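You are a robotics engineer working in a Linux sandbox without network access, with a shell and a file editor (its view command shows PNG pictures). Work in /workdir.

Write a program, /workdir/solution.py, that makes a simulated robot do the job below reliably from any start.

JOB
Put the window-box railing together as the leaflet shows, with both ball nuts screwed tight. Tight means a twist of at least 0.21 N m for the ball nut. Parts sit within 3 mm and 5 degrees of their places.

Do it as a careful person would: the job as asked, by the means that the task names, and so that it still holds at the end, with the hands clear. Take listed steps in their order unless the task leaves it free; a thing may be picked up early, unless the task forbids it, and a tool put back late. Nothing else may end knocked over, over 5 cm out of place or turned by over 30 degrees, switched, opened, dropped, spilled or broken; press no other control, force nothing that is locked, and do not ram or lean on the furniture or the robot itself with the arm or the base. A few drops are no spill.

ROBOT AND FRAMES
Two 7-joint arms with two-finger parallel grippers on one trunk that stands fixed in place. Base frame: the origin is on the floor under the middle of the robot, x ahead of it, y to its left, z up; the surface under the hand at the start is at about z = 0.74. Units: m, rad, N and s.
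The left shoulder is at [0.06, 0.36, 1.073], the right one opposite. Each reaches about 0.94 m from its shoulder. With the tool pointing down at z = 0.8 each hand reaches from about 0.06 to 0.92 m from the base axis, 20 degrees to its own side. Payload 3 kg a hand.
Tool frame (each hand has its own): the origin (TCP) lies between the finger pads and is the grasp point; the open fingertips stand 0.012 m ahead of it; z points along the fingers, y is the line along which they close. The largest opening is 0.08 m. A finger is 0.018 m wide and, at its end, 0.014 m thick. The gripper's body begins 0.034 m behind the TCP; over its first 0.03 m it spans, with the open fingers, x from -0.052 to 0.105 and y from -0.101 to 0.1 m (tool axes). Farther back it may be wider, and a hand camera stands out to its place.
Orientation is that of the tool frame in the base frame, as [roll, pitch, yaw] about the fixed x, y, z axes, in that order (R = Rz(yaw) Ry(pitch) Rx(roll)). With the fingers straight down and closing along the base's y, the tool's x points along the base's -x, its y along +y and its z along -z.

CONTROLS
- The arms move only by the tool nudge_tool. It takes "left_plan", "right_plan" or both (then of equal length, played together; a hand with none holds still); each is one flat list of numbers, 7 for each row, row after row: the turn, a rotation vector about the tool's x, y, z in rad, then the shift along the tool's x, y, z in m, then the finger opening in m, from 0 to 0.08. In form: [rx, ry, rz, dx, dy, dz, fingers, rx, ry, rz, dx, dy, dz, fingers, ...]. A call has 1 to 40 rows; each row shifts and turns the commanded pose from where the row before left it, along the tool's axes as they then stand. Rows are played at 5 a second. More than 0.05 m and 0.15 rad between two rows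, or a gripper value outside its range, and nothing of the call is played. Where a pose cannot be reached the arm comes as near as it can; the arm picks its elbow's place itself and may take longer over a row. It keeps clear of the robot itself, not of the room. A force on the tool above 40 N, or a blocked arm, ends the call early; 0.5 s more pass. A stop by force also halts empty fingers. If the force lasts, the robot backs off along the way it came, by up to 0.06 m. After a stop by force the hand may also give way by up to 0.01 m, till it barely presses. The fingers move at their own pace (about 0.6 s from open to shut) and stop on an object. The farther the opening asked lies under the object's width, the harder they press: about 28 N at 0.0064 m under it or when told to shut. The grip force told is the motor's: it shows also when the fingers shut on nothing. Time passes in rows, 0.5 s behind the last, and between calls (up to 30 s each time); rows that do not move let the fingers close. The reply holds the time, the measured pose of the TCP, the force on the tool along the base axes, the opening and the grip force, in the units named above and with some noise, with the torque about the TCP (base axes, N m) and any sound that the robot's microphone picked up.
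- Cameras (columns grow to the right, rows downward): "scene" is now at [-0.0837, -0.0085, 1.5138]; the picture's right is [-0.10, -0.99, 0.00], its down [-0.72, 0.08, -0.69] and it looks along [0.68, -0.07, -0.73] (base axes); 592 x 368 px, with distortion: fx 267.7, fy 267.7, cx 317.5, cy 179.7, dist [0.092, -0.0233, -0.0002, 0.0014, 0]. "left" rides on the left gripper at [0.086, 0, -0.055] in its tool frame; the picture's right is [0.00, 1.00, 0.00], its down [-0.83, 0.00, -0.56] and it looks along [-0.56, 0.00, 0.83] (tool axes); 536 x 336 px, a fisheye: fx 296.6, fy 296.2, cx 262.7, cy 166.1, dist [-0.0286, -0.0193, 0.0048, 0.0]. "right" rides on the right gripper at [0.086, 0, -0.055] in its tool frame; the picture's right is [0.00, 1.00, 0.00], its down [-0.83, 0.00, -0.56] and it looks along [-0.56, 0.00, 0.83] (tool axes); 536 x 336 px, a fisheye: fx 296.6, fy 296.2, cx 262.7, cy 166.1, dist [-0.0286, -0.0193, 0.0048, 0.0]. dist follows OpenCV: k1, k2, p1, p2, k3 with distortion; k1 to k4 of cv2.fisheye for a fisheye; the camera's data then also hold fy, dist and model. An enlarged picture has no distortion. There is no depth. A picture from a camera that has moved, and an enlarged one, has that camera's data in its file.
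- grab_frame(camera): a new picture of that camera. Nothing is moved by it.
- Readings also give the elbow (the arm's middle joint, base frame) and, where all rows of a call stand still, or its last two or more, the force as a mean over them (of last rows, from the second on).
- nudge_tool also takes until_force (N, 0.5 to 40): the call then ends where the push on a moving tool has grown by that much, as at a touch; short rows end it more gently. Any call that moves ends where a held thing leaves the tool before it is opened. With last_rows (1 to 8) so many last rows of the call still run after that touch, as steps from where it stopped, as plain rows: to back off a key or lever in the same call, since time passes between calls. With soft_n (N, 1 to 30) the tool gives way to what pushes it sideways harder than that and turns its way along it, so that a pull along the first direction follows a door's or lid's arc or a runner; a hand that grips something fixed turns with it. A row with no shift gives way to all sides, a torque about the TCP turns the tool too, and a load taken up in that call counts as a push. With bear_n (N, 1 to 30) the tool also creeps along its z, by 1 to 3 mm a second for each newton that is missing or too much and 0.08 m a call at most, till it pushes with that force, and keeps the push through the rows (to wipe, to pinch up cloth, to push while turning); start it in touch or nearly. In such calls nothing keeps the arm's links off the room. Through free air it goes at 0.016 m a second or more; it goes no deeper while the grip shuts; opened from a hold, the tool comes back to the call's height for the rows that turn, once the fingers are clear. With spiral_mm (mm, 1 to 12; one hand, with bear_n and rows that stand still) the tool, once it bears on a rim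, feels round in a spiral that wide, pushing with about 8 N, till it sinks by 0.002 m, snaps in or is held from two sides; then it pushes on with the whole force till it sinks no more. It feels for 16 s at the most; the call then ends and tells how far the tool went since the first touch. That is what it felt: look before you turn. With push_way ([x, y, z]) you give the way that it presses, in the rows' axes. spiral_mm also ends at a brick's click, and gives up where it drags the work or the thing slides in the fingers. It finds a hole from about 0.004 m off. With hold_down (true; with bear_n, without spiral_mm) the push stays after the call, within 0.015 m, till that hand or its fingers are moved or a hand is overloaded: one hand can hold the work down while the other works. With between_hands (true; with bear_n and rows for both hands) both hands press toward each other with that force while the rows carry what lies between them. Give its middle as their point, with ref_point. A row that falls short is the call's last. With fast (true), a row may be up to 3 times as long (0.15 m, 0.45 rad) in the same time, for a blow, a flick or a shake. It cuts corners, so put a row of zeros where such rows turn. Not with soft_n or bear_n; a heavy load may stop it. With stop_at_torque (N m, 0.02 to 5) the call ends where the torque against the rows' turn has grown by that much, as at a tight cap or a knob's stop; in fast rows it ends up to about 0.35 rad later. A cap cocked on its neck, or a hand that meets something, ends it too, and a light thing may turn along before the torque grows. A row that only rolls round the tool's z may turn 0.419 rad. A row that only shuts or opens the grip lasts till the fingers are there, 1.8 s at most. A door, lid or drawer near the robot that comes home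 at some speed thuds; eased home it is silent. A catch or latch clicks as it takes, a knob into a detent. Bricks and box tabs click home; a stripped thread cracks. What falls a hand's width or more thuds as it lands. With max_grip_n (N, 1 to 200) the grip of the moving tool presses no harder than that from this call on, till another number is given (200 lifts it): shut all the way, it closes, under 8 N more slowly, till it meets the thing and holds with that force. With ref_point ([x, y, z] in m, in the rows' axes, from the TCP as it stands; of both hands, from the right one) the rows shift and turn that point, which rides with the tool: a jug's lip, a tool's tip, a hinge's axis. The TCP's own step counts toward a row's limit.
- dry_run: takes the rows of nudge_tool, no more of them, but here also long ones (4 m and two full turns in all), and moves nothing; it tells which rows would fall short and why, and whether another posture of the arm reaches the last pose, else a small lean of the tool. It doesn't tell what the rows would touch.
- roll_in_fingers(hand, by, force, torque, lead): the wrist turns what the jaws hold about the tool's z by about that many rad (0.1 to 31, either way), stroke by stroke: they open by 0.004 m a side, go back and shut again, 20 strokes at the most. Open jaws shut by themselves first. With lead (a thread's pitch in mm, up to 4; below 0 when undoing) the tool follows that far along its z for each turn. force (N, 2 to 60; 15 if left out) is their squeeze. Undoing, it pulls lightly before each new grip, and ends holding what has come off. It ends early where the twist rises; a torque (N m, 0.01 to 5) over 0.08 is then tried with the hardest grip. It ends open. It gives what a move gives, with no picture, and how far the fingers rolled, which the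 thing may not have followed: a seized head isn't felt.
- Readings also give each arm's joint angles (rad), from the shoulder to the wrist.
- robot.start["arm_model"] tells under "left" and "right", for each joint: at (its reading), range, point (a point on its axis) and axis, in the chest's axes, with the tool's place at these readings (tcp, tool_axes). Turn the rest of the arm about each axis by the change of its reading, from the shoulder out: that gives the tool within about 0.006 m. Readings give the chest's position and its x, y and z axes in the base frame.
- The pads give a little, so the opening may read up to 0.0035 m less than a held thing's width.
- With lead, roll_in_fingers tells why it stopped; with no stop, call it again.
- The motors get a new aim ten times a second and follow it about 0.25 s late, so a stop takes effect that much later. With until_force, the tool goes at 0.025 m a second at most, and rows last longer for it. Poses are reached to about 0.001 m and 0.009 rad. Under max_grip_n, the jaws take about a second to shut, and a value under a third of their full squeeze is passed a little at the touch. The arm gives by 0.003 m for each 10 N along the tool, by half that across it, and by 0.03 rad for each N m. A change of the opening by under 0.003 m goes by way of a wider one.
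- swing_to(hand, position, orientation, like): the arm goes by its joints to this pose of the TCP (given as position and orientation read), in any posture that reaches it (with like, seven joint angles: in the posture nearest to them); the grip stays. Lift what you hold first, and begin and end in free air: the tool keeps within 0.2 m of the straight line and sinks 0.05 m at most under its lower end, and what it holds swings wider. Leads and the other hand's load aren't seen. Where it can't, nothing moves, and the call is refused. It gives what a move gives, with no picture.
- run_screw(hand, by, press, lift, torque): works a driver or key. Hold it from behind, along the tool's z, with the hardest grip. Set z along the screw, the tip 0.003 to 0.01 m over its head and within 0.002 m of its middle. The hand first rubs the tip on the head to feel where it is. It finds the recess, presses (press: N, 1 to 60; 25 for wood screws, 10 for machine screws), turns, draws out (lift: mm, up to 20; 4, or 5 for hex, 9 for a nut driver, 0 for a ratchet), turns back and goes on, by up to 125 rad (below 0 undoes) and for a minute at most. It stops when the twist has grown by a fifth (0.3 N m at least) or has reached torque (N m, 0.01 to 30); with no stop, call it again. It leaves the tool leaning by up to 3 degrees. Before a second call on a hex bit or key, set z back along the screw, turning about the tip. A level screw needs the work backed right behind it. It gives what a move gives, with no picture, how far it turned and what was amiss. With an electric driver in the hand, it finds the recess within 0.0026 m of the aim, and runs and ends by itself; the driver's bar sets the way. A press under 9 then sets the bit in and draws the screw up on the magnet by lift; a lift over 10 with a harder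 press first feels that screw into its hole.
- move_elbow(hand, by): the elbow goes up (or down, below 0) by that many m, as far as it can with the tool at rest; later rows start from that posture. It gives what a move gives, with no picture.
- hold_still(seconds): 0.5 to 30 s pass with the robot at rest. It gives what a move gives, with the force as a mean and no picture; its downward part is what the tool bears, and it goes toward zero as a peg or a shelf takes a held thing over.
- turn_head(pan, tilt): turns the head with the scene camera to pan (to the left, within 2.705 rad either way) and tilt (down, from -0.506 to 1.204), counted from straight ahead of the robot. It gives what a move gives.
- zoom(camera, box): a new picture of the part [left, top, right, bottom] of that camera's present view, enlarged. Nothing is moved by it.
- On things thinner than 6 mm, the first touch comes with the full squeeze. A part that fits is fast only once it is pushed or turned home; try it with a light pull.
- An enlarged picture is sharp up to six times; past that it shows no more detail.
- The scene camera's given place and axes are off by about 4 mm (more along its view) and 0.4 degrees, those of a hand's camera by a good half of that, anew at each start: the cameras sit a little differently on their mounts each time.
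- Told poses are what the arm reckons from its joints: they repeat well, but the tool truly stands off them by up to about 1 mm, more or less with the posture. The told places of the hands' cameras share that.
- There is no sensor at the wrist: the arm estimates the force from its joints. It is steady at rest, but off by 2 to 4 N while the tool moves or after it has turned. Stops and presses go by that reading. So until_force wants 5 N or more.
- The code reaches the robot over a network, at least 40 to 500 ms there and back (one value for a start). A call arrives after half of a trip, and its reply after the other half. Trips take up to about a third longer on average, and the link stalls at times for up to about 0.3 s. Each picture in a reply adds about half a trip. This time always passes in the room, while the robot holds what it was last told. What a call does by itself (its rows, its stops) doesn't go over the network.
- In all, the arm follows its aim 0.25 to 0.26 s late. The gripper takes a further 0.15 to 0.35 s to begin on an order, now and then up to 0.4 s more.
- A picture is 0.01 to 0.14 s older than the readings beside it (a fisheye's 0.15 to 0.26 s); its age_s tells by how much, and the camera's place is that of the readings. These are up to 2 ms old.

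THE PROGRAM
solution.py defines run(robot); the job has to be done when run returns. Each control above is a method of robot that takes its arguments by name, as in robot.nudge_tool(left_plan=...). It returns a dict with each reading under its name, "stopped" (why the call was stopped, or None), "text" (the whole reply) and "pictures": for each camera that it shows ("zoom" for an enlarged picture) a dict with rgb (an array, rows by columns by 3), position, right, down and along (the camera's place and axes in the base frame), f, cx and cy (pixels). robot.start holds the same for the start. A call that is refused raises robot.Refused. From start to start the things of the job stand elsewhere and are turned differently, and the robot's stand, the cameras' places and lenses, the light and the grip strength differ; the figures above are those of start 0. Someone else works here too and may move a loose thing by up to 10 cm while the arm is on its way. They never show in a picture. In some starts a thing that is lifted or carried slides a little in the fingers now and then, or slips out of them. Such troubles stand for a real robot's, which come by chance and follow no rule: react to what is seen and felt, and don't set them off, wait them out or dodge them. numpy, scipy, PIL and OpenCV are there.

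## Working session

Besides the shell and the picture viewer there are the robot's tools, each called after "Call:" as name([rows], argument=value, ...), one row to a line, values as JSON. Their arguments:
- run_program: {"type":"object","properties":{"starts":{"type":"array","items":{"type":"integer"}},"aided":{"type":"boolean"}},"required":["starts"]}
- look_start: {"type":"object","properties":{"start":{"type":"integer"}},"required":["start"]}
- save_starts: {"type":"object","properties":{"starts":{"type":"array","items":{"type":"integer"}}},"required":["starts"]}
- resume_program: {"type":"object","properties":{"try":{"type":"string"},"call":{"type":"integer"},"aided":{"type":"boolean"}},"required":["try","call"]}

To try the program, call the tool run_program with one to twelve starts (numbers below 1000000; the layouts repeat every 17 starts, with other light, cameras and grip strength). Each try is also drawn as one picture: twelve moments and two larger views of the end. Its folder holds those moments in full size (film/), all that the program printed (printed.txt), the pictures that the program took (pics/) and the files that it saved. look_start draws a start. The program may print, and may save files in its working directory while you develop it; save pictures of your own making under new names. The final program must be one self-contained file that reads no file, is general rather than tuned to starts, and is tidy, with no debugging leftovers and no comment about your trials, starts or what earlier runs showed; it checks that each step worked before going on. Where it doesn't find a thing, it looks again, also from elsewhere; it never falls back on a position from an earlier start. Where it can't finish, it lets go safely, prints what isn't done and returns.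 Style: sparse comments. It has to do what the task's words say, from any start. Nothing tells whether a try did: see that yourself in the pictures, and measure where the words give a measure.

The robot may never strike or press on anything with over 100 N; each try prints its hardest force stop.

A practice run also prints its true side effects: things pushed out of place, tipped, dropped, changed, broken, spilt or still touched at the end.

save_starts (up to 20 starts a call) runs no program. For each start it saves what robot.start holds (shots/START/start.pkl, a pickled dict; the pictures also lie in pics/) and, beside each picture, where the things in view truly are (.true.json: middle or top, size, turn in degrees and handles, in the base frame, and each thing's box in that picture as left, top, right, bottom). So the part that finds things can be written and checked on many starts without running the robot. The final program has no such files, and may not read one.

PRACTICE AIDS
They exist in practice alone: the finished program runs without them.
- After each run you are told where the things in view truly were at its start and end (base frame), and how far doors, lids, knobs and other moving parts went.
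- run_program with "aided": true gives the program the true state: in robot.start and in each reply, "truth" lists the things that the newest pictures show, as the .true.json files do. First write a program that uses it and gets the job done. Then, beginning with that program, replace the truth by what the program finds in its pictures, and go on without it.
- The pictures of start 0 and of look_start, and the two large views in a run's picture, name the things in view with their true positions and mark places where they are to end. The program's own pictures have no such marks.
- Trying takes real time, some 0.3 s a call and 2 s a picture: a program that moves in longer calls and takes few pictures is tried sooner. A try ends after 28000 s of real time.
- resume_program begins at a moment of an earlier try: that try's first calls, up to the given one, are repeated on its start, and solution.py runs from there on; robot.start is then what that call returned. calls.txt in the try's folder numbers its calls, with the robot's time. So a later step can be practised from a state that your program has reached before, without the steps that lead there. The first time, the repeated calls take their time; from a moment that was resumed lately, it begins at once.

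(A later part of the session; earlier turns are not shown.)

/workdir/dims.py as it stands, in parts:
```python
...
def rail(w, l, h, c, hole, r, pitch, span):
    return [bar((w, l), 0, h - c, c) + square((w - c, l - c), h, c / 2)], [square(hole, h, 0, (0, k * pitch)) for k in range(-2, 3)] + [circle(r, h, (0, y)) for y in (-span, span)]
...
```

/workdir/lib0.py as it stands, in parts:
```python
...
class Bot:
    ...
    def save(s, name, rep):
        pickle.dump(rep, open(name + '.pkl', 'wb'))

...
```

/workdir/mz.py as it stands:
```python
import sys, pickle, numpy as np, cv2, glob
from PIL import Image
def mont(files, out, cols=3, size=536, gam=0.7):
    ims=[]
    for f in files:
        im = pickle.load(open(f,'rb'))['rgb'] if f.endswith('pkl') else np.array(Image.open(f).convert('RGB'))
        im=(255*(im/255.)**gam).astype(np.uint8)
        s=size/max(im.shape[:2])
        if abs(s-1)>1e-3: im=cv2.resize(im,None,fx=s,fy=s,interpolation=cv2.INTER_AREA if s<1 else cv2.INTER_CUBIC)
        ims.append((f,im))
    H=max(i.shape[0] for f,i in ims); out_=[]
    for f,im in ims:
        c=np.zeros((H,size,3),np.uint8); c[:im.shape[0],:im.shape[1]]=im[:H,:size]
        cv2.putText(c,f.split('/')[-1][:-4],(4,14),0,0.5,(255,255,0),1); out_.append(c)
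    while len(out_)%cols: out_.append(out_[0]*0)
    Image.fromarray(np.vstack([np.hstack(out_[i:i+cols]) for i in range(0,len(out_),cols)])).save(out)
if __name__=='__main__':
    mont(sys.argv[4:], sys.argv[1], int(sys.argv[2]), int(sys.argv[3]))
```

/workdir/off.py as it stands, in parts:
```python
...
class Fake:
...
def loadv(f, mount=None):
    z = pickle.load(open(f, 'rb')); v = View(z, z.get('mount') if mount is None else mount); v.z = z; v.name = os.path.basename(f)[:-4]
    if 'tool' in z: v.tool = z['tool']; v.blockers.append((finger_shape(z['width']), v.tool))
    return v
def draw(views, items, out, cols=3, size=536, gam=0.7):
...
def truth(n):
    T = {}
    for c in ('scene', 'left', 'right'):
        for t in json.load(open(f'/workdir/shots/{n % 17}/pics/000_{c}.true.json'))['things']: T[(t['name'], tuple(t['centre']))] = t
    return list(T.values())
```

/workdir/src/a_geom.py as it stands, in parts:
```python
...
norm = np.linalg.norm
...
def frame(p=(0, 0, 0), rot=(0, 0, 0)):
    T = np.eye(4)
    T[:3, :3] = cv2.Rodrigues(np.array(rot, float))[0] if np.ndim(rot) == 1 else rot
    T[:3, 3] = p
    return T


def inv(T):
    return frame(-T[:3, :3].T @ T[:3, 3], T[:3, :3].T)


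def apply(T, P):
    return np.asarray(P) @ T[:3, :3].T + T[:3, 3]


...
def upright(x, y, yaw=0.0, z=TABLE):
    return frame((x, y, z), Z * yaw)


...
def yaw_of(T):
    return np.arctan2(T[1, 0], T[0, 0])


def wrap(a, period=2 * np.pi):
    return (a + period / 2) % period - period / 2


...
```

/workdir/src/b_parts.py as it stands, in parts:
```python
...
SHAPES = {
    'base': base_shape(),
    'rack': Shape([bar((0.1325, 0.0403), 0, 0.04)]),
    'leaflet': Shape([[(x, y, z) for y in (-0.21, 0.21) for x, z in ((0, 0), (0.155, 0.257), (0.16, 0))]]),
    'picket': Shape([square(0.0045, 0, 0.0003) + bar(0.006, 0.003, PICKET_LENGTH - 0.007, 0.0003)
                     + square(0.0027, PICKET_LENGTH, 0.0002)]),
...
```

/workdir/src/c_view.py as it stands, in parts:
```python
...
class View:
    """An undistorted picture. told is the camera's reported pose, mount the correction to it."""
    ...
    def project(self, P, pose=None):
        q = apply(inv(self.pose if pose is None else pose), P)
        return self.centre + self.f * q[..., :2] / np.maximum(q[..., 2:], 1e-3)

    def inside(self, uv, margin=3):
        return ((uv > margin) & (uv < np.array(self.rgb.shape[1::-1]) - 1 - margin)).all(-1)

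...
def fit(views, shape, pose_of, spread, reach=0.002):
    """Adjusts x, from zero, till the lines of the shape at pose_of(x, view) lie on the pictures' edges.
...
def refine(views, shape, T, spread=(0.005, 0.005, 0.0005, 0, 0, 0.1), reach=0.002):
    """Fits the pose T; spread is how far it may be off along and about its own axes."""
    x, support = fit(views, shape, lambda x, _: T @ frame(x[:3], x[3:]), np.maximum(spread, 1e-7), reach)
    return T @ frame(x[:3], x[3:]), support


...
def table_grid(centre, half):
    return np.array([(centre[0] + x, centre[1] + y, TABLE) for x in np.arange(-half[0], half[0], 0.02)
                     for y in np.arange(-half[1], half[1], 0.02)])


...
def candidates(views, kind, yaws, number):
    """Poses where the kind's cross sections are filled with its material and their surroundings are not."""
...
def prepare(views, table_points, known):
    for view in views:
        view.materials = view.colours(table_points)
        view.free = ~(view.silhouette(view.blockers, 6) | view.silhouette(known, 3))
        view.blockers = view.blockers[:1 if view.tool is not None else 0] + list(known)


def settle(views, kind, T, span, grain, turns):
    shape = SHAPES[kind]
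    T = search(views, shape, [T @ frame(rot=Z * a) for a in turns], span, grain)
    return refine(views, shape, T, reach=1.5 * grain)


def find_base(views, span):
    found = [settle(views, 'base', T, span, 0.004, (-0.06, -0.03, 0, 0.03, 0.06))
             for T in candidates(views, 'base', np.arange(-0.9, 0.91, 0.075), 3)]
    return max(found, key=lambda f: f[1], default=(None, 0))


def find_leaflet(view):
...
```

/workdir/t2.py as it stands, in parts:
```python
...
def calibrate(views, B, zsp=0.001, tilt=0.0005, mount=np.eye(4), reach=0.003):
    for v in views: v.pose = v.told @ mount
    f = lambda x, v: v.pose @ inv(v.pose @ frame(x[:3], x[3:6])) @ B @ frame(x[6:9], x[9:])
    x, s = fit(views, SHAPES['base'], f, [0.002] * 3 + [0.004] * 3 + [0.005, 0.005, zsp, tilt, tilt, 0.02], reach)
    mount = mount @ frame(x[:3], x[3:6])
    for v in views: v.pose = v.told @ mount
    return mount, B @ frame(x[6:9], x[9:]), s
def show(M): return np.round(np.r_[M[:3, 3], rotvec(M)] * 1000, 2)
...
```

View /workdir/start0/pics/000_scene.png

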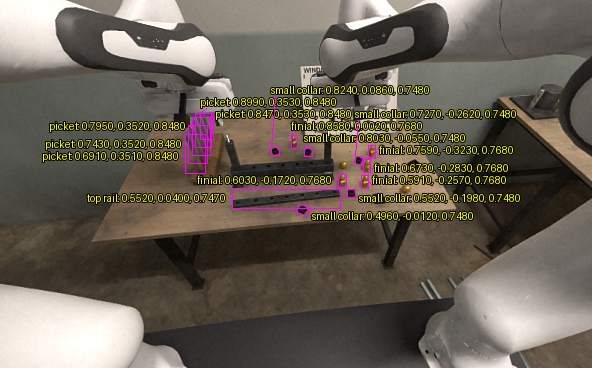

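```bash
cd /workdir && ls runs/007_start0 runs/007_start0/* | head -80; python3 mz.py pics/a.png 4 400 runs/007_start0/v*survey.pkl; python3 -c "
from off import *
for t in truth(0): print(t)
"
```

```text
runs/007_start0/calls.txt
runs/007_start0/film.png
runs/007_start0/mount_left.npy
runs/007_start0/mount_right.npy
runs/007_start0/printed.txt
runs/007_start0/scene0.pkl
runs/007_start0/scene1.pkl
runs/007_start0/solution.py
runs/007_start0/v001_survey.pkl
runs/007_start0/v002_survey.pkl
runs/007_start0/v003_survey.pkl
runs/007_start0/v004_cal.pkl
runs/007_start0/v005_cal.pkl
runs/007_start0/v006_cal.pkl
runs/007_start0/v007_cal.pkl
runs/007_start0/v008_cal.pkl
runs/007_start0/v009_cal.pkl
runs/007_start0/v010_fing.pkl
runs/007_start0/v011_survey.pkl
runs/007_start0/v012_survey.pkl
runs/007_start0/v013_survey.pkl
runs/007_start0/v014_cal.pkl
runs/007_start0/v015_cal.pkl
runs/007_start0/v016_cal.pkl
runs/007_start0/v017_cal.pkl
runs/007_start0/v018_cal.pkl
runs/007_start0/v019_cal.pkl
runs/007_start0/v020_fing.pkl

runs/007_start0:
calls.txt
film
film.png
mount_left.npy
mount_right.npy
pics
printed.txt
scene0.pkl
scene1.pkl
solution.py
v001_survey.pkl
v002_survey.pkl
v003_survey.pkl
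v004_cal.pkl
v005_cal.pkl
v006_cal.pkl
v007_cal.pkl
v008_cal.pkl
v009_cal.pkl
v010_fing.pkl
v011_survey.pkl
v012_survey.pkl
v013_survey.pkl
v014_cal.pkl
v015_cal.pkl
v016_cal.pkl
v017_cal.pkl
v018_cal.pkl
v019_cal.pkl
v020_fing.pkl

runs/007_start0/film:
00_0s.png
01_12s.png
02_17s.png
03_30s.png
04_42s.png
05_47s.png
06_58s.png
07_65s.png
08_78s.png
09_90s.png
10_95s.png
11_106s.png

runs/007_start0/pics:
000_left.json
000_left.png
000_right.json
000_right.png
{'name': 'picket', 'centre': [0.691, 0.351, 0.848], 'size': [0.012, 0.012, 0.205], 'yaw': -89.0, 'tilt': 0, 'foot_top_z': [0.746, 0.951], 'box': [504, 159, 559, 229]}
{'name': 'small collar', 'centre': [0.803, -0.055, 0.748], 'size': [0.026, 0.026, 0.017], 'yaw': -117.0, 'tilt': 0, 'foot_top_z': [0.74, 0.757], 'box': [309, 194, 329, 211]}
{'name': 'finial', 'centre': [0.673, -0.283, 0.768], 'size': [0.022, 0.022, 0.056], 'yaw': 143.0, 'tilt': 0, 'foot_top_z': [0.74, 0.796], 'box': [170, 129, 192, 158]}
{'name': 'picket', 'centre': [0.743, 0.352, 0.848], 'size': [0.012, 0.012, 0.205], 'yaw': -89.0, 'tilt': 0, 'foot_top_z': [0.746, 0.951], 'box': [494, 178, 549, 252]}
{'name': 'small collar', 'centre': [0.552, -0.198, 0.748], 'size': [0.026, 0.026, 0.017], 'yaw': 176.0, 'tilt': 0, 'foot_top_z': [0.74, 0.757], 'box': [221, 52, 242, 72]}
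{'name': 'finial', 'centre': [0.858, 0.002, 0.768], 'size': [0.022, 0.022, 0.056], 'yaw': -149.0, 'tilt': 0, 'foot_top_z': [0.74, 0.796], 'box': [335, 215, 354, 243]}
{'name': 'picket', 'centre': [0.795, 0.352, 0.848], 'size': [0.012, 0.012, 0.205], 'yaw': -89.0, 'tilt': 0, 'foot_top_z': [0.746, 0.951], 'box': [482, 194, 538, 273]}
{'name': 'small collar', 'centre': [0.496, -0.012, 0.748], 'size': [0.026, 0.026, 0.017], 'yaw': 139.0, 'tilt': 0, 'foot_top_z': [0.74, 0.757], 'box': [352, 15, 382, 43]}
{'name': 'finial', 'centre': [0.603, -0.172, 0.768], 'size': [0.022, 0.022, 0.056], 'yaw': -173.0, 'tilt': 0, 'foot_top_z': [0.74, 0.796], 'box': [243, 87, 260, 113]}
{'name': 'picket', 'centre': [0.847, 0.353, 0.848], 'size': [0.012, 0.012, 0.205], 'yaw': -89.0, 'tilt': 0, 'foot_top_z': [0.746, 0.951], 'box': [471, 210, 527, 289]}
{'name': 'small collar', 'centre': [0.727, -0.262, 0.748], 'size': [0.026, 0.026, 0.017], 'yaw': -31.0, 'tilt': 0, 'foot_top_z': [0.74, 0.757], 'box': [189, 158, 209, 178]}
{'name': 'finial', 'centre': [0.591, -0.257, 0.768], 'size': [0.022, 0.022, 0.056], 'yaw': 1.0, 'tilt': 0, 'foot_top_z': [0.74, 0.796], 'box': [179, 81, 202, 107]}
{'name': 'picket', 'centre': [0.899, 0.353, 0.848], 'size': [0.012, 0.012, 0.205], 'yaw': -89.0, 'tilt': 0, 'foot_top_z': [0.746, 0.951], 'box': [460, 225, 517, 304]}
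{'name': 'small collar', 'centre': [0.824, 0.086, 0.748], 'size': [0.026, 0.026, 0.017], 'yaw': 23.0, 'tilt': 0, 'foot_top_z': [0.74, 0.757], 'box': [378, 200, 394, 218]}
{'name': 'finial', 'centre': [0.759, -0.323, 0.768], 'size': [0.022, 0.022, 0.056], 'yaw': 113.0, 'tilt': 0, 'foot_top_z': [0.74, 0.796], 'box': [156, 175, 177, 204]}
{'name': 'top rail', 'centre': [0.552, 0.04, 0.747], 'size': [0.39, 0.03, 0.014], 'yaw': -88.0, 'tilt': 0, 'foot_top_z': [0.74, 0.754], 'box': [264, 46, 493, 100]}
```

View /workdir/pics/a.png

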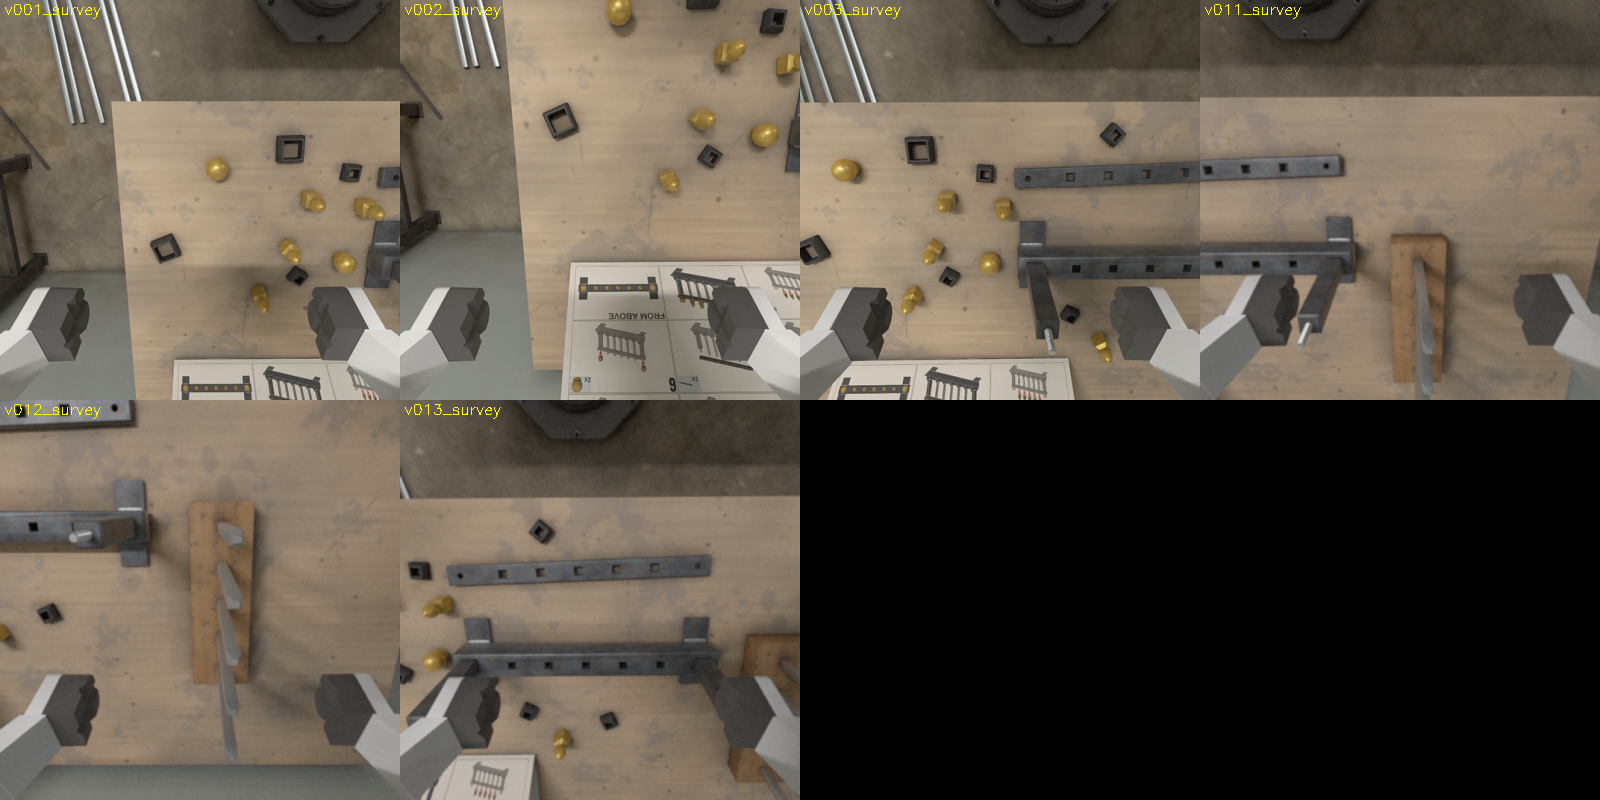

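```bash
cd /workdir && python3 -c "
from off import *
ims=[]
for n in range(17):
    s=Fake(n).start
    im=s['pictures']['scene']['rgb']; ims.append(cv2.resize((255*(im/255.)**0.75).astype(np.uint8)[50:270,120:480],None,fx=1.1,fy=1.1,interpolation=cv2.INTER_CUBIC))
while len(ims)%4: ims.append(ims[0]*0)
Image.fromarray(np.vstack([np.hstack(ims[i:i+4]) for i in range(0,len(ims),4)])).save('pics/b.png')
"; cat runs/007_start0/calls.txt | head -30
```

```text
1 2.4 s swing_to
2 5.2 s swing_to
3 6.4 s turn_head
4 7.7 s hold_still
5 7.9 s zoom
6 8.4 s zoom
7 12.2 s swing_to
8 13.4 s hold_still
9 13.5 s zoom
10 16.3 s swing_to
11 17.5 s hold_still
12 17.7 s zoom
13 20.3 s swing_to
14 21.5 s hold_still
15 21.7 s zoom
16 24.0 s swing_to
17 25.3 s hold_still
18 25.5 s zoom
19 30.1 s swing_to
20 31.3 s hold_still
21 31.6 s zoom
22 34.2 s swing_to
23 35.4 s hold_still
24 35.7 s zoom
25 38.3 s swing_to
26 39.5 s hold_still
27 39.8 s zoom
28 42.4 s swing_to
29 43.7 s hold_still
30 43.8 s zoom
```

View /workdir/pics/b.png

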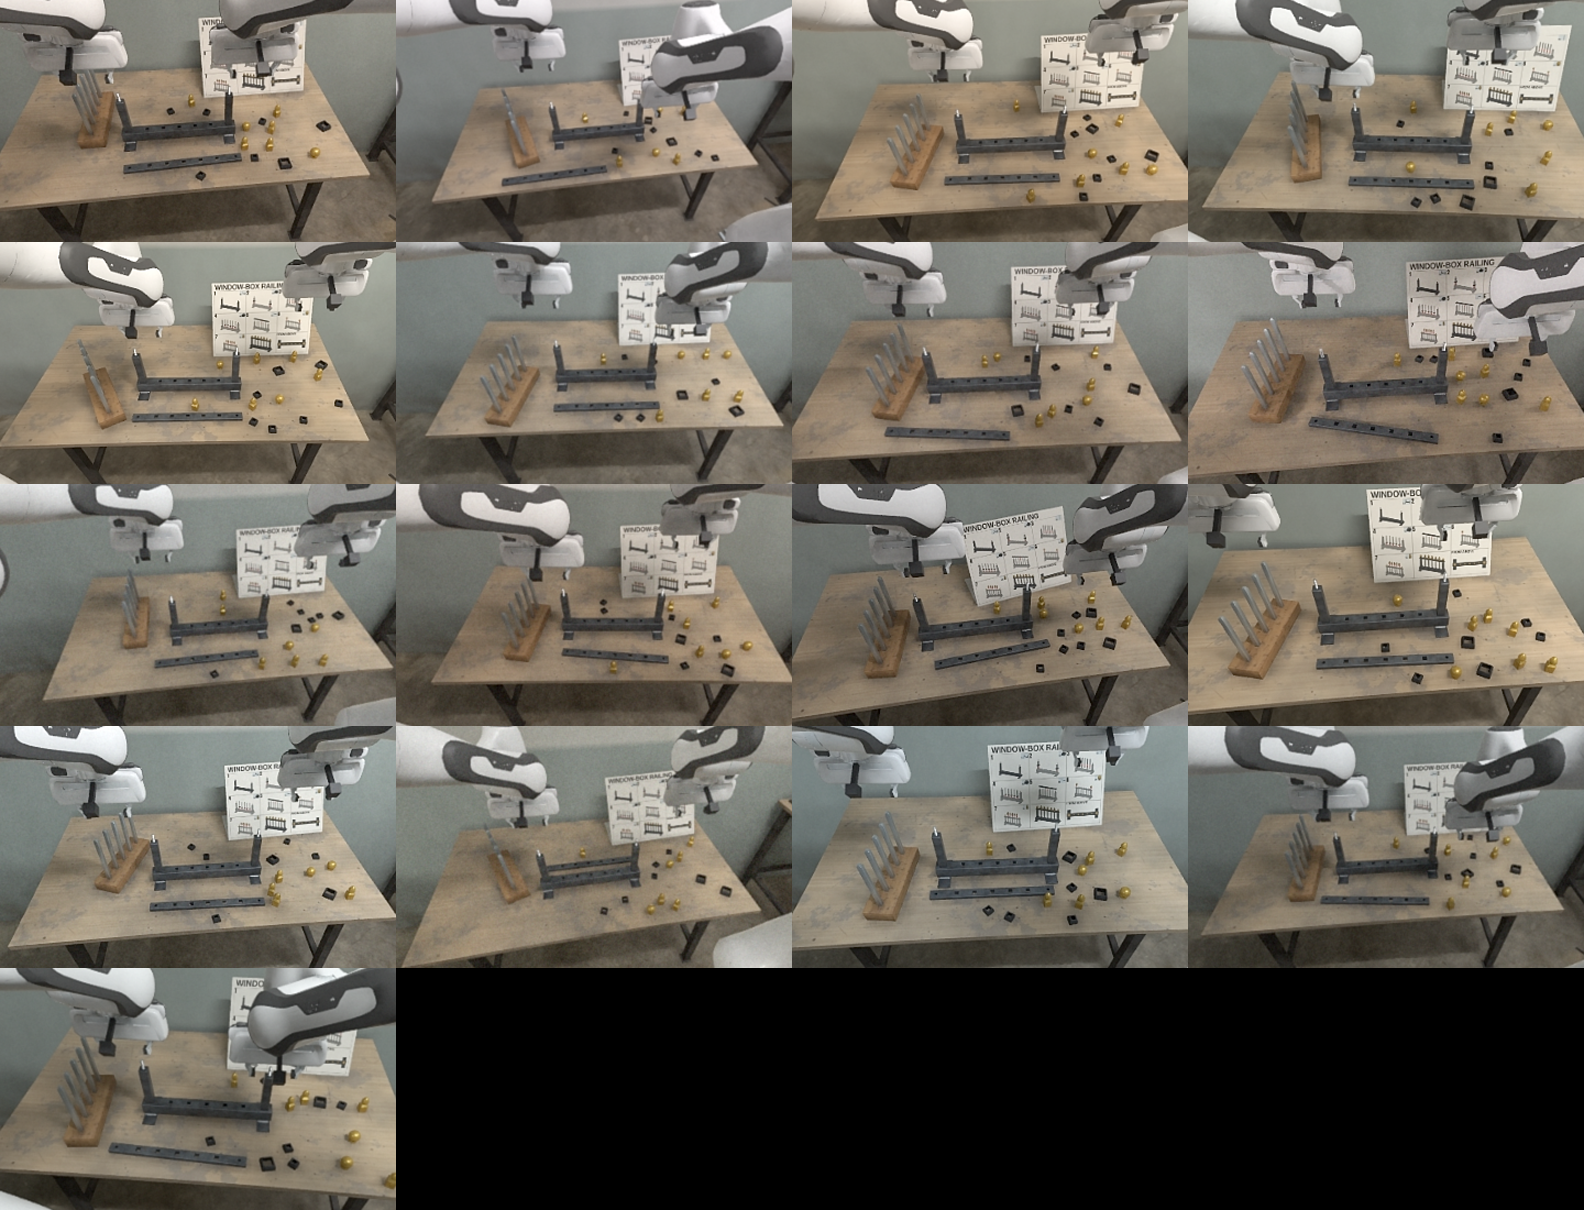

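```bash
cd /workdir && cat > t3.py <<'EOF'
from off import *
for n in range(17):
    s = Fake(n).start; p = s['pictures']['scene']
    K = np.array([[p['f'],0,p['cx']],[0,p.get('fy',p['f']),p['cy']],[0,0,1]])
    q = dict(p); q['rgb'] = cv2.undistort(p['rgb'], K, np.array(p['dist']))
    v = View(q); prepare([v], table_grid((0.62,0),(0.2,0.45)), [])
    B, sup = find_base([v], 0.03)
    tr = truth(n); rail = [t for t in tr if t['name']=='top rail'][0]
    r = apply(inv(B), rail['centre'])
    back = [(t['name'][:3], *np.round(apply(inv(B), t['centre'])[:2],2).tolist()) for t in tr if t['name'] in('finial','small collar') and t['centre'][1]>B[1,3]-0.2]
    print(n, np.round(B[:2,3],3), round(np.degrees(yaw_of(B))), round(sup,2), 'rail', np.round(r[:2],3), rail['yaw'], back)
EOF
python3 t3.py
```

```text
0 [0.691 0.046] 0 0.85 rail [-0.139 -0.006] -88.0 [('sma', 0.11, -0.1), ('fin', 0.17, -0.04), ('sma', -0.2, -0.06), ('sma', 0.13, 0.04)]
1 [ 0.691 -0.05 ] 0 0.73 rail [-0.198  0.182] 91.0 [('fin', -0.18, -0.07), ('sma', -0.1, -0.06), ('sma', 0.13, -0.14), ('fin', 0.1, 0.06)]
2 [ 0.58  -0.054] 0 0.9 rail [-0.129  0.041] -91.0 [('fin', -0.21, -0.05), ('fin', 0.24, -0.03)]
3 [0.583 0.002] 0 0.87 rail [-0.138 -0.003] -90.0 [('sma', -0.21, -0.02), ('sma', -0.19, -0.08), ('sma', 0.13, 0.04), ('fin', 0.2, -0.0)]
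4 [0.639 0.097] 0 0.87 rail [-0.144  0.003] -90.0 [('fin', -0.1, -0.02)]
5 [ 0.689 -0.002] -1 0.79 rail [-0.144  0.   ] -90.0 [('sma', -0.2, -0.04), ('sma', 0.14, -0.08), ('fin', -0.2, -0.18), ('sma', -0.2, -0.12), ('fin', 0.11, 0.01)]
6 [0.586 0.047] 0 0.85 rail [-0.184  0.117] -96.0 [('fin', -0.16, -0.17), ('fin', 0.12, 0.01), ('sma', 0.15, -0.16)]
7 [0.58  0.001] 0 0.87 rail [-0.137  0.044] -104.0 [('sma', 0.16, -0.18), ('sma', 0.16, -0.13), ('fin', 0.15, -0.05)]
8 [ 0.644 -0.1  ] -1 0.88 rail [-0.144  0.058] -88.0 [('fin', -0.2, -0.14), ('sma', -0.21, 0.04), ('fin', 0.2, -0.04), ('fin', 0.1, -0.03)]
9 [ 0.643 -0.002] 0 0.81 rail [-0.145 -0.006] 85.0 [('sma', 0.1, 0.04), ('fin', -0.21, -0.0), ('sma', 0.15, 0.05)]
10 [ 0.631 -0.004] 0 0.85 rail [-0.104 -0.041] 95.0 [('sma', -0.19, -0.18), ('fin', 0.1, -0.08)]
11 [ 0.587 -0.   ] 0 0.87 rail [-0.136  0.001] -92.0 [('sma', -0.2, -0.08), ('sma', -0.09, 0.0)]
12 [ 0.688 -0.046] -1 0.9 rail [-0.141  0.003] -91.0 [('sma', -0.2, -0.02), ('sma', 0.1, -0.0), ('sma', 0.17, 0.05)]
13 [ 0.581 -0.042] 0 0.87 rail [ 0.11  -0.003] -90.0 [('sma', -0.14, -0.04), ('sma', -0.11, -0.12), ('fin', 0.17, 0.02)]
14 [ 0.583 -0.003] 0 0.85 rail [-0.085  0.022] 90.0 [('sma', 0.12, -0.05), ('sma', -0.17, -0.03), ('fin', -0.13, -0.14), ('sma', -0.15, 0.04), ('fin', 0.1, 0.03)]
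15 [0.692 0.001] -1 0.79 rail [-0.158  0.048] -96.0 [('fin', 0.14, -0.04), ('sma', 0.1, -0.18)]
16 [0.583 0.096] 0 0.8 rail [-0.159  0.072] -93.0 [('sma', -0.1, -0.02), ('fin', 0.14, -0.08), ('sma', 0.17, -0.18)]
```

```bash
cd /workdir && cat > t4.py <<'EOF'
from off import *
from t2 import calibrate
def load(R):
    S = [loadv(R + f'scene{i}.pkl') for i in range(2)]
    prepare(S, table_grid((0.62, 0), (0.2, 0.45)), []); B0, s = find_base(S, 0.03)
    Lf = max((find_leaflet(v) for v in S), key=lambda f: f[1])[0]
    V = []
    for f in sorted(glob.glob(R + 'v*survey.pkl')):
        z = pickle.load(open(f, 'rb')); V.append(loadv(f, np.load(R + f"mount_{z['hand']}.npy")))
    B, s = settle(V, 'base', upright(*B0[:2, 3], yaw_of(B0)), 0.018, 0.002, (-0.02, 0, 0.02))
    return S, V, B, Lf
if __name__ == '__main__':
  for R in sys.argv[1:]:
    R += '/'; n = int(R.split('start')[1][:-1]); S, V, B, Lf = load(R); t = time.time()
    known = [(SHAPES['base'], B), (SHAPES['leaflet'], Lf)]
    prepare(V, table_grid(B[:2, 3], (0.22, 0.5)), known)
    tr = truth(n); items = list(known)
    for kind, yaws, num in (('rack', np.arange(-1.57, 1.57, 0.1), 2), ('rail', np.arange(-1.57, 1.57, 0.05), 2), ('post collar', np.arange(0, 1.57, 0.2), 4), ('picket collar', np.arange(0, 1.57, 0.2), 9), ('finial', np.arange(0, 1.57, 0.2), 9), ('ball nut', [0], 5)):
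        for T in candidates(V, kind, yaws, num):
            W = [v for v in V if v.inside(v.project(T[:3, 3]), 10)]
            if not W: continue
            big = kind in ('rack', 'rail')
            T1, s = settle(W, kind, T, 0.012 if big else 0.005, 0.002 if big else 0.001, (-0.04, -0.02, 0, 0.02, 0.04) if big else np.arange(-0.8, 0.79, 0.16) if kind != 'ball nut' else [0])
            c = min(tr, key=lambda q: norm(np.array(q['centre'][:2]) - T1[:2, 3])); d = T1[:2, 3] - c['centre'][:2]
            print(kind, np.round(T1[:3, 3], 3), round(s, 2), len(W), (c['name'], np.round(d * 1000, 1), round(wrap(np.degrees(yaw_of(T1)) - c['yaw'], 90))) if norm(d) < 0.02 else '')
            if s > 0.5: items.append((SHAPES[kind], T1))
    print('time', time.time() - t)
    draw(V[:6], items, f'pics/a{n}.png')
EOF
python3 t4.py runs/007_start0 runs/007_start7
```

```text
rack [0.793 0.35  0.742] 0.56 3 ('picket', array([-1.7, -1.7]), 0)
rack [0.779 0.35  0.741] 0.47 3 ('picket', array([-16.1,  -1.9]), 0)
rail [0.555 0.041 0.739] 0.78 3 ('top rail', array([2.6, 0.7]), 0)
rail [ 0.556 -0.015  0.739] 0.64 2 
post collar [ 0.517 -0.292  0.739] 0.84 2 
post collar [ 0.555 -0.135  0.74 ] 0.5 3 
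post collar [ 0.677 -0.479  0.739] 0.8 3 
post collar [ 0.863 -0.652  0.74 ] 0.13 2 
picket collar [ 0.805 -0.054  0.739] 0.68 2 ('small collar', array([1.6, 0.8]), -3)
picket collar [ 0.728 -0.262  0.739] 0.82 3 ('small collar', array([1.2, 0.5]), 0)
picket collar [0.826 0.085 0.74 ] 0.59 4 ('small collar', array([ 2. , -0.7]), 0)
picket collar [ 0.553 -0.198  0.738] 0.82 4 ('small collar', array([0.6, 0.3]), 1)
picket collar [ 0.496 -0.012  0.739] 0.8 2 ('small collar', array([0.5, 0.4]), 1)
picket collar [ 0.558 -0.141  0.741] 0.43 3 
picket collar [0.768 0.647 0.74 ] 0.41 1 
picket collar [ 0.771 -0.752  0.74 ] 0.21 1 
picket collar [ 0.86  -0.641  0.74 ] 0.21 2 
finial [ 0.592 -0.256  0.739] 0.68 3 ('finial', array([1.3, 0.5]), 0)
finial [ 0.674 -0.282  0.739] 0.71 3 ('finial', array([1.4, 0.6]), 0)
finial [ 0.544 -0.4    0.74 ] 0.47 3 
finial [ 0.604 -0.171  0.739] 0.78 4 ('finial', array([1.3, 0.7]), 2)
finial [ 0.76  -0.323  0.739] 0.67 3 ('finial', array([ 1.4, -0.3]), -1)
finial [0.858 0.001 0.74 ] 0.78 3 ('finial', array([-0.1, -0.7]), -4)
finial [ 0.695 -0.194  0.74 ] 0.37 4 
finial [0.831 0.009 0.74 ] 0.26 3 
finial [ 0.878 -0.004  0.74 ] 0.25 3 
ball nut [ 0.542 -0.4    0.74 ] 0.67 3 
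ball nut [ 0.695 -0.194  0.739] 0.62 4 
ball nut [ 0.592 -0.256  0.74 ] 0.34 3 ('finial', array([0.9, 1.5]), -3)
ball nut [ 0.676 -0.284  0.74 ] 0.37 3 ('finial', array([ 3.2, -1. ]), 38)
ball nut [ 0.605 -0.175  0.74 ] 0.37 4 ('finial', array([ 1.6, -2.6]), -8)
time 5.011898994445801
rack [0.634 0.348 0.74 ] 0.51 3 ('picket', array([-0.5,  1.2]), -1)
rack [0.616 0.349 0.74 ] 0.49 3 ('picket', array([-17.9,   2.1]), 0)
rail [0.444 0.047 0.739] 0.66 5 ('top rail', array([1.1, 0.8]), 0)
rail [0.44  0.032 0.738] 0.46 5 ('top rail', array([ -2.7, -14.3]), 0)
post collar [ 0.755 -0.381  0.74 ] 0.82 4 
post collar [ 0.55  -0.4    0.739] 0.88 4 
post collar [ 0.402 -0.122  0.74 ] 0.3 2 
post collar [ 0.653 -0.794  0.74 ] 0.5 1 
picket collar [ 0.39  -0.313  0.739] 0.98 2 ('small collar', array([1.1, 1.4]), 0)
picket collar [ 0.624 -0.452  0.739] 0.94 4 ('small collar', array([1.2, 1.4]), 0)
picket collar [ 0.744 -0.125  0.741] 0.9 4 ('small collar', array([0.5, 0.5]), -1)
picket collar [ 0.737 -0.178  0.741] 0.9 6 ('small collar', array([0.9, 1.1]), 0)
picket collar [ 0.691 -0.504  0.739] 0.85 4 ('small collar', array([1.2, 1.3]), 0)
picket collar [ 0.402 -0.131  0.74 ] 0.44 2 
picket collar [ 0.665 -0.798  0.74 ] 0.64 1 
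picket collar [ 0.412 -0.084  0.74 ] 0.32 2 
picket collar [0.447 0.064 0.74 ] 0.35 5 ('top rail', array([ 4.5, 18.1]), 5)
finial [ 0.491 -0.486  0.739] 0.76 3 ('finial', array([1.8, 1.1]), 3)
finial [ 0.526 -0.306  0.74 ] 0.4 4 
finial [ 0.536 -0.236  0.74 ] 0.86 6 ('finial', array([1.5, 1. ]), 0)
finial [ 0.646 -0.339  0.74 ] 0.83 4 ('finial', array([1.5, 1.8]), 3)
finial [ 0.74  -0.241  0.74 ] 0.81 6 ('finial', array([1.1, 1.3]), -2)
finial [ 0.634 -0.253  0.741] 0.45 6 
finial [ 0.728 -0.044  0.742] 0.94 5 ('finial', array([0.8, 0.5]), -1)
ball nut [ 0.526 -0.306  0.74 ] 0.64 4 
ball nut [ 0.633 -0.253  0.74 ] 0.66 6 
ball nut [ 0.643 -0.34   0.74 ] 0.33 4 ('finial', array([-1.2,  1.2]), -20)
ball nut [ 0.491 -0.483  0.74 ] 0.32 3 ('finial', array([2.3, 3.6]), 23)
ball nut [ 0.537 -0.235  0.74 ] 0.27 6 ('finial', array([2.1, 2.4]), -44)
time 5.590761184692383
```

```bash
cd /workdir && cat > t5.py <<'EOF'
from off import *
from t2 import calibrate, show
K = {'small collar': 'picket collar', 'finial': 'finial', 'top rail': 'rail'}
for R in sys.argv[1:]:
    R += '/'; n = int(R.split('start')[1][:-1]); tr = truth(n)
    S = [loadv(R + f'scene{i}.pkl') for i in range(2)]
    prepare(S, table_grid((0.62, 0), (0.2, 0.45)), []); B0, s = find_base(S, 0.03)
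    for h in ('right', 'left'):
      for off, both in ((0, 0), (0.5, 0), (1.0, 0), (0.5, 1)):
        V = [v for v in map(loadv, sorted(glob.glob(R + 'v*cal.pkl'))) if v.z['hand'] == h]
        U = [v for v in map(loadv, sorted(glob.glob(R + 'v*survey.pkl'))) if v.z['hand'] == h]
        for v in V + U: v.centre += off
        B, s = settle(V[:1], 'base', upright(*B0[:2, 3], yaw_of(B0)), 0.018, 0.002, (-0.02, 0, 0.02)); B = upright(*B[:2, 3], yaw_of(B))
        M, B1, s = calibrate(V + U * both, B, reach=0.004); M, B1, s = calibrate(V + U * both, B1, mount=M, reach=0.001)
        D = []
        for v in U:
            v.pose = v.told @ M
            for t in tr:
                if t['name'] in K and t['name'] != 'top rail':
                    T = upright(*t['centre'][:2], np.radians(t['yaw']))
                    if v.inside(v.project(T[:3, 3]), 30):
                        T1, s1 = refine([v], SHAPES[K[t['name']]], T, (0.003, 0.003, 0, 0, 0, 0.05), 0.002)
                        if s1 > 0.65: D.append((T1 - T)[:2, 3] * 1000)
        print(n, h, off, both, show(M), show(B1), round(s, 2), len(D), np.round(np.median(D, 0), 2) if D else '', np.round(np.std(D, 0), 2) if D else '', int(U[0].f))
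EOF
python3 t5.py runs/007_start0 runs/007_start7 runs/007_start1; cat runs/007_start0/pics/*zoom.json | head -c 900; ls runs/007_start0/pics | head
```

```text
0 right 0 0 [ 0.73 -1.95  0.48  4.66  0.27  2.63] [ 6.9055e+02  5.0610e+01  7.3908e+02  7.4000e-01 -9.1000e-01  3.4000e-01] 0.79 15 [0.65 0.04] [0.43 0.5 ] 387
0 right 0.5 0 [ 0.66 -2.1   0.42  3.81  1.36  2.23] [690.41  50.62 738.92   0.8   -0.8    1.04] 0.79 16 [ 0.34 -0.13] [0.38 0.49] 387
0 right 1.0 0 [ 0.6  -2.2   0.36  3.07  2.39  1.87] [690.27  50.62 738.81   0.84  -0.78   1.73] 0.79 16 [ 0.02 -0.22] [0.41 0.48] 387
0 right 0.5 1 [ 0.72 -2.03  0.42  3.9   0.99  2.46] [690.46  50.61 739.01   0.75  -0.89   0.82] 0.82 15 [ 0.35 -0.18] [0.4 0.5] 387
0 left 0 0 [-2.95  0.68 -1.8  -4.53  0.6   3.17] [ 6.9043e+02  5.0350e+01  7.3928e+02 -1.3000e-01 -9.6000e-01 -3.5000e-01] 0.73 2 [1.44 0.16] [1.17 0.5 ] 386
0 left 0.5 0 [-0.89 -1.94 -2.96 -5.31  0.7   3.67] [ 6.8774e+02  5.2320e+01  7.3831e+02  4.0000e-02 -5.1000e-01 -1.8000e-01] 0.56 2 [-1.37  1.4 ] [1.08 0.51] 386
0 left 1.0 0 [-0.9  -2.02 -3.1  -6.08  0.99  4.47] [ 6.8763e+02  5.2350e+01  7.3816e+02  3.2000e-01 -5.8000e-01 -8.0000e-01] 0.55 2 [-1.42  1.03] [0.71 0.18] 386
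0 left 0.5 1 [-1.61 -0.73 -2.74 -2.27  3.13  3.91] [6.8795e+02 5.2320e+01 7.3884e+02 1.9500e+00 2.1000e-01 1.1500e+00] 0.65 2 [-2.24  2.28] [1.12 0.44] 386
7 right 0 0 [-0.63 -1.49  1.68 -3.97 -0.47  2.32] [590.35   1.47 740.     3.16   0.94   1.11] 0.82 24 [1.29 1.39] [0.37 0.38] 388
7 right 0.5 0 [-0.66 -1.51  1.61 -4.64  0.37  1.98] [590.25   1.46 739.96   3.05   0.85   1.71] 0.82 24 [1.02 1.24] [0.36 0.39] 388
7 right 1.0 0 [-0.7  -1.52  1.55 -5.27  1.22  1.63] [590.15   1.44 739.93   2.93   0.74   2.34] 0.82 25 [0.73 1.09] [0.4  0.41] 388
7 right 0.5 1 [-0.59 -0.66  2.03 -1.68  0.1   1.45] [5.9022e+02 1.3900e+00 7.4013e+02 2.5000e+00 6.3000e-01 1.7400e+00] 0.83 25 [0.43 1.14] [0.32 0.52] 388
7 left 0 0 [ 1.28  0.25 -3.81 -0.76 -1.13 -1.27] [ 5.9069e+02  6.4000e-01  7.4013e+02  8.7000e-01 -4.4000e-01 -7.7000e-01] 0.83 8 [ 1.68 -0.07] [0.56 0.3 ] 388
7 left 0.5 0 [ 1.32  0.17 -3.92 -1.61 -0.85 -0.62] [ 5.9058e+02  6.1000e-01  7.4006e+02  7.8000e-01 -4.6000e-01 -1.4900e+00] 0.83 8 [ 1.27 -0.5 ] [0.61 0.4 ] 388
7 left 1.0 0 [ 1.35  0.06 -4.04 -2.52 -0.53  0.25] [ 5.9047e+02  5.7000e-01  7.3997e+02  5.7000e-01 -4.9000e-01 -2.3100e+00] 0.82 8 [ 0.83 -0.95] [0.46 0.53] 388
7 left 0.5 1 [ 1.04  0.67 -3.53  0.29  0.54 -1.17] [ 5.9079e+02  6.4000e-01  7.4003e+02  1.3400e+00 -1.1100e+00 -5.2000e-01] 0.85 8 [0.8  0.08] [0.43 0.34] 388
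1 right 0 0 [-1.55  0.57 -0.38 -5.13 -5.09  4.25] [ 6.8966e+02 -4.9290e+01  7.3979e+02 -1.0000e+00 -1.1000e-01 -1.5300e+00] 0.67 20 [ 0.43 -0.24] [0.41 0.59] 389
1 right 0.5 0 [-2.29  1.04  0.24 -3.73 -3.13  2.55] [ 6.8963e+02 -5.0070e+01  7.3949e+02 -2.0700e+00 -3.1000e-01  3.3000e-01] 0.83 20 [-0.35 -0.84] [0.3  0.42] 389
1 right 1.0 0 [-2.31  0.92  0.13 -4.58 -2.41  2.  ] [ 6.8953e+02 -5.0120e+01  7.3928e+02 -2.3300e+00 -3.7000e-01  9.6000e-01] 0.83 20 [-0.62 -1.1 ] [0.34 0.43] 389
1 right 0.5 1 [-2.5   1.37  0.39 -2.72 -1.88  2.41] [ 6.8947e+02 -5.0010e+01  7.3983e+02 -1.6500e+00  5.5000e-01  5.0000e-01] 0.84 20 [-0.41 -0.45] [0.33 0.4 ] 389
1 left 0 0 [-0.22 -2.32 -2.04 -0.67  2.48 -0.55] [ 6.8921e+02 -5.0130e+01  7.3910e+02 -5.4000e-01 -1.2300e+00  5.3000e-01] 0.78 5 [-1.11 -0.01] [0.41 0.55] 387
1 left 0.5 0 [-1.99 -0.23 -1.57 -3.02  4.1   0.32] [ 6.9161e+02 -5.1510e+01  7.3994e+02  4.0000e-02  2.4000e-01  9.2000e-01] 0.55 4 [ 1.35 -1.53] [0.06 0.65] 387
1 left 1.0 0 [-1.91  1.09 -0.36  0.86  7.07 -3.38] [ 6.9247e+02 -5.1230e+01  7.3961e+02 -2.2000e-01  2.9000e-01 -2.1800e+00] 0.41 5 [0.71 0.06] [0.65 0.47] 387
1 left 0.5 1 [-2.11  0.02 -1.54 -1.96  4.58  0.1 ] [691.67 -51.49 739.77   0.74  -0.74   1.22] 0.69 4 [ 1.13 -1.39] [0.06 0.62] 387
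{"position": [-0.079, 0.0, 1.5216], "right": [0.0001, -1.0, 0.0], "down": [-0.6602, 0.0, -0.7511], "along": [0.7511, 0.0, -0.6602], "f": 525.1, "cx": 402.5, "cy": 186.8, "age_s": 0.131}{"position": [-0.079, 0.0, 1.5216], "right": [0.0001, -1.0, 0.0], "down": [-0.6602, 0.0, -0.7511], "along": [0.7511, 0.0, -0.6602], "f": 524.2, "cx": 167.0, "cy": 186.8, "age_s": 0.118}{"position": [0.4692, -0.4245, 1.1716], "right": [-0.0017, 1.0, -0.0005], "down": [0.9559, 0.0018, 0.2937], "along": [0.2937, 0.0001, -0.9559], "f": 387.2, "cx": 268.2, "cy": 269.1, "age_s": 0.191}{"position": [0.6689, -0.4242, 1.1719], "right": [-0.0016, 1.0, -0.0006], "down": [0.9559, 0.0016, 0.2934], "along": [0.2934, -0.0002, -0.956], "f": 387.2, "cx": 268.2, "cy": 269.1, "age_s": 0.197}{"position": [0.4687, -0.1748, 1.172], "right": [0.0009, 1.0, 0.0051], "down": [0.9564, -0.0023, 0.2922], "along": [0.2922, 0.0046, -0.9000_left.json
000_left.png
000_right.json
000_right.png
000_scene.json
000_scene.png
006_zoom.json
006_zoom.png
007_zoom.json
007_zoom.png
```

```bash
cd /workdir && cat > t5.py <<'EOF'
from off import *
from t2 import show
np.set_printoptions(suppress=True, linewidth=200)
def calibrate(views, B, mount=np.eye(4), reaches=(0.008, 0.004, 0.002, 0.001)):
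    for reach in reaches:
        for v in views: v.pose = v.told @ mount
        f = lambda x, v: v.pose @ inv(v.pose @ frame(x[:3], x[3:6])) @ B @ frame(x[6:9], x[9:])
        x, s = fit(views, SHAPES['base'], f, [0.002] * 3 + [0.004] * 3 + [0.005, 0.005, 0.001, 0.0005, 0.0005, 0.02], reach)
        mount, B = mount @ frame(x[:3], x[3:6]), B @ frame(x[6:9], x[9:])
    for v in views: v.pose = v.told @ mount
    return mount, B, s
if __name__ == '__main__':
  rng = np.random.default_rng(0); FV = []
  for R in sys.argv[1:]:
    R += '/'; n = int(R.split('start')[1][:-1]); tr = truth(n)
    S = [loadv(R + f'scene{i}.pkl') for i in range(2)]
    prepare(S, table_grid((0.62, 0), (0.2, 0.45)), []); B0, s = find_base(S, 0.03)
    for h in ('right', 'left'):
      for k in range(3):
        V = [v for v in map(loadv, sorted(glob.glob(R + 'v*cal.pkl'))) if v.z['hand'] == h]
        U = [v for v in map(loadv, sorted(glob.glob(R + 'v*survey.pkl'))) if v.z['hand'] == h]
        t = time.time()
        B, s = settle(V[:1], 'base', upright(*B0[:2, 3], yaw_of(B0)), 0.018, 0.002, (-0.02, 0, 0.02)); B = upright(*B[:2, 3], yaw_of(B))
        M, B1, s = calibrate(V + U, B, frame(rng.normal(size=3) * 0.0015 * (k > 0), rng.normal(size=3) * 0.003 * (k > 0)))
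        print(n, h, show(M), show(B1), round(s, 2), round(time.time() - t, 1))
      np.save(R + f'mount_{h}.npy', M)
      fv = [v for v in map(loadv, sorted(glob.glob(R + 'v*fing.pkl'))) if v.z['hand'] == h][0]; fv.pose = fv.told @ M; FV.append(fv)
  ims = []
  for v in FV:
      g = np.mgrid[-0.03:0.02:0.0001, -0.04:0.04:0.0001]; P = np.dstack([np.full(g.shape[1:], 0.009), g[1], g[0]])
      uv = v.project(apply(v.tool, P)).astype(np.float32); im = cv2.remap(v.rgb, uv, None, cv2.INTER_LINEAR); im = (255 * (im / 255.) ** 0.7).astype(np.uint8)
      w = v.z['width'] / 2
      for y in (-w, w, -w - 0.014, w + 0.014): im[::4, int(round(400 + y * 1e4))] = (255, 0, 0)
      im[420, ::4] = (255, 0, 0); ims.append(im[220:470, 100:700])
  Image.fromarray(np.vstack([np.hstack(ims[i:i + 2]) for i in range(0, len(ims), 2)])).save('pics/a.png')
EOF
python3 t5.py runs/007_start0 runs/007_start7 runs/007_start1
```

```text
0 right [ 0.77 -1.88  0.58  4.93  0.07  2.63] [690.58  50.6  739.08   0.65  -1.14   0.34] 0.82 0.9
0 right [ 0.77 -1.88  0.58  4.94  0.07  2.63] [690.58  50.6  739.08   0.65  -1.14   0.34] 0.82 0.9
0 right [ 0.77 -1.88  0.58  4.93  0.07  2.63] [690.58  50.6  739.08   0.65  -1.14   0.34] 0.82 0.9
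0 left [-2.97  0.9  -1.37 -3.13  0.49  3.84] [690.51  50.4  739.02   0.46  -1.18   0.09] 0.77 1.0
0 left [-2.97  0.9  -1.37 -3.13  0.49  3.84] [690.51  50.4  739.02   0.46  -1.19   0.09] 0.77 1.0
0 left [-2.97  0.9  -1.37 -3.13  0.49  3.84] [690.51  50.4  739.02   0.46  -1.18   0.09] 0.77 1.0
7 right [-0.54 -0.68  2.3  -0.57 -0.82  1.5 ] [590.3    1.43 739.92   2.81   0.44   1.55] 0.82 1.0
7 right [-0.54 -0.68  2.3  -0.57 -0.82  1.5 ] [590.3    1.43 739.92   2.81   0.44   1.55] 0.82 1.0
7 right [-0.54 -0.68  2.3  -0.57 -0.82  1.5 ] [590.3    1.42 739.92   2.81   0.44   1.55] 0.82 1.0
7 left [ 1.1   0.32 -2.77  1.28 -0.45 -1.07] [590.76   0.7  739.24   1.59  -1.04  -0.42] 0.84 1.1
7 left [ 1.09  0.32 -2.76  1.28 -0.44 -1.07] [590.76   0.7  739.24   1.59  -1.05  -0.42] 0.84 1.1
7 left [ 1.1   0.32 -2.77  1.28 -0.45 -1.07] [590.76   0.7  739.24   1.59  -1.04  -0.42] 0.84 1.1
1 right [-2.22  1.02  0.62 -2.51 -4.12  1.68] [689.71 -50.21 739.16  -2.82  -1.01   0.71] 0.86 1.0
1 right [-2.22  1.02  0.62 -2.51 -4.12  1.68] [689.71 -50.21 739.16  -2.82  -1.01   0.71] 0.86 0.9
1 right [-2.22  1.02  0.62 -2.51 -4.12  1.68] [689.71 -50.21 739.16  -2.82  -1.01   0.71] 0.86 1.0
1 left [-0.28 -2.2  -1.75  0.18  2.71 -0.33] [689.27 -50.11 738.93  -0.2   -1.48   0.78] 0.82 0.9
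1 left [-0.28 -2.2  -1.75  0.18  2.7  -0.33] [689.27 -50.11 738.92  -0.2   -1.48   0.78] 0.82 1.0
1 left [-0.28 -2.2  -1.75  0.18  2.71 -0.33] [689.27 -50.11 738.93  -0.2   -1.48   0.78] 0.82 0.9
```

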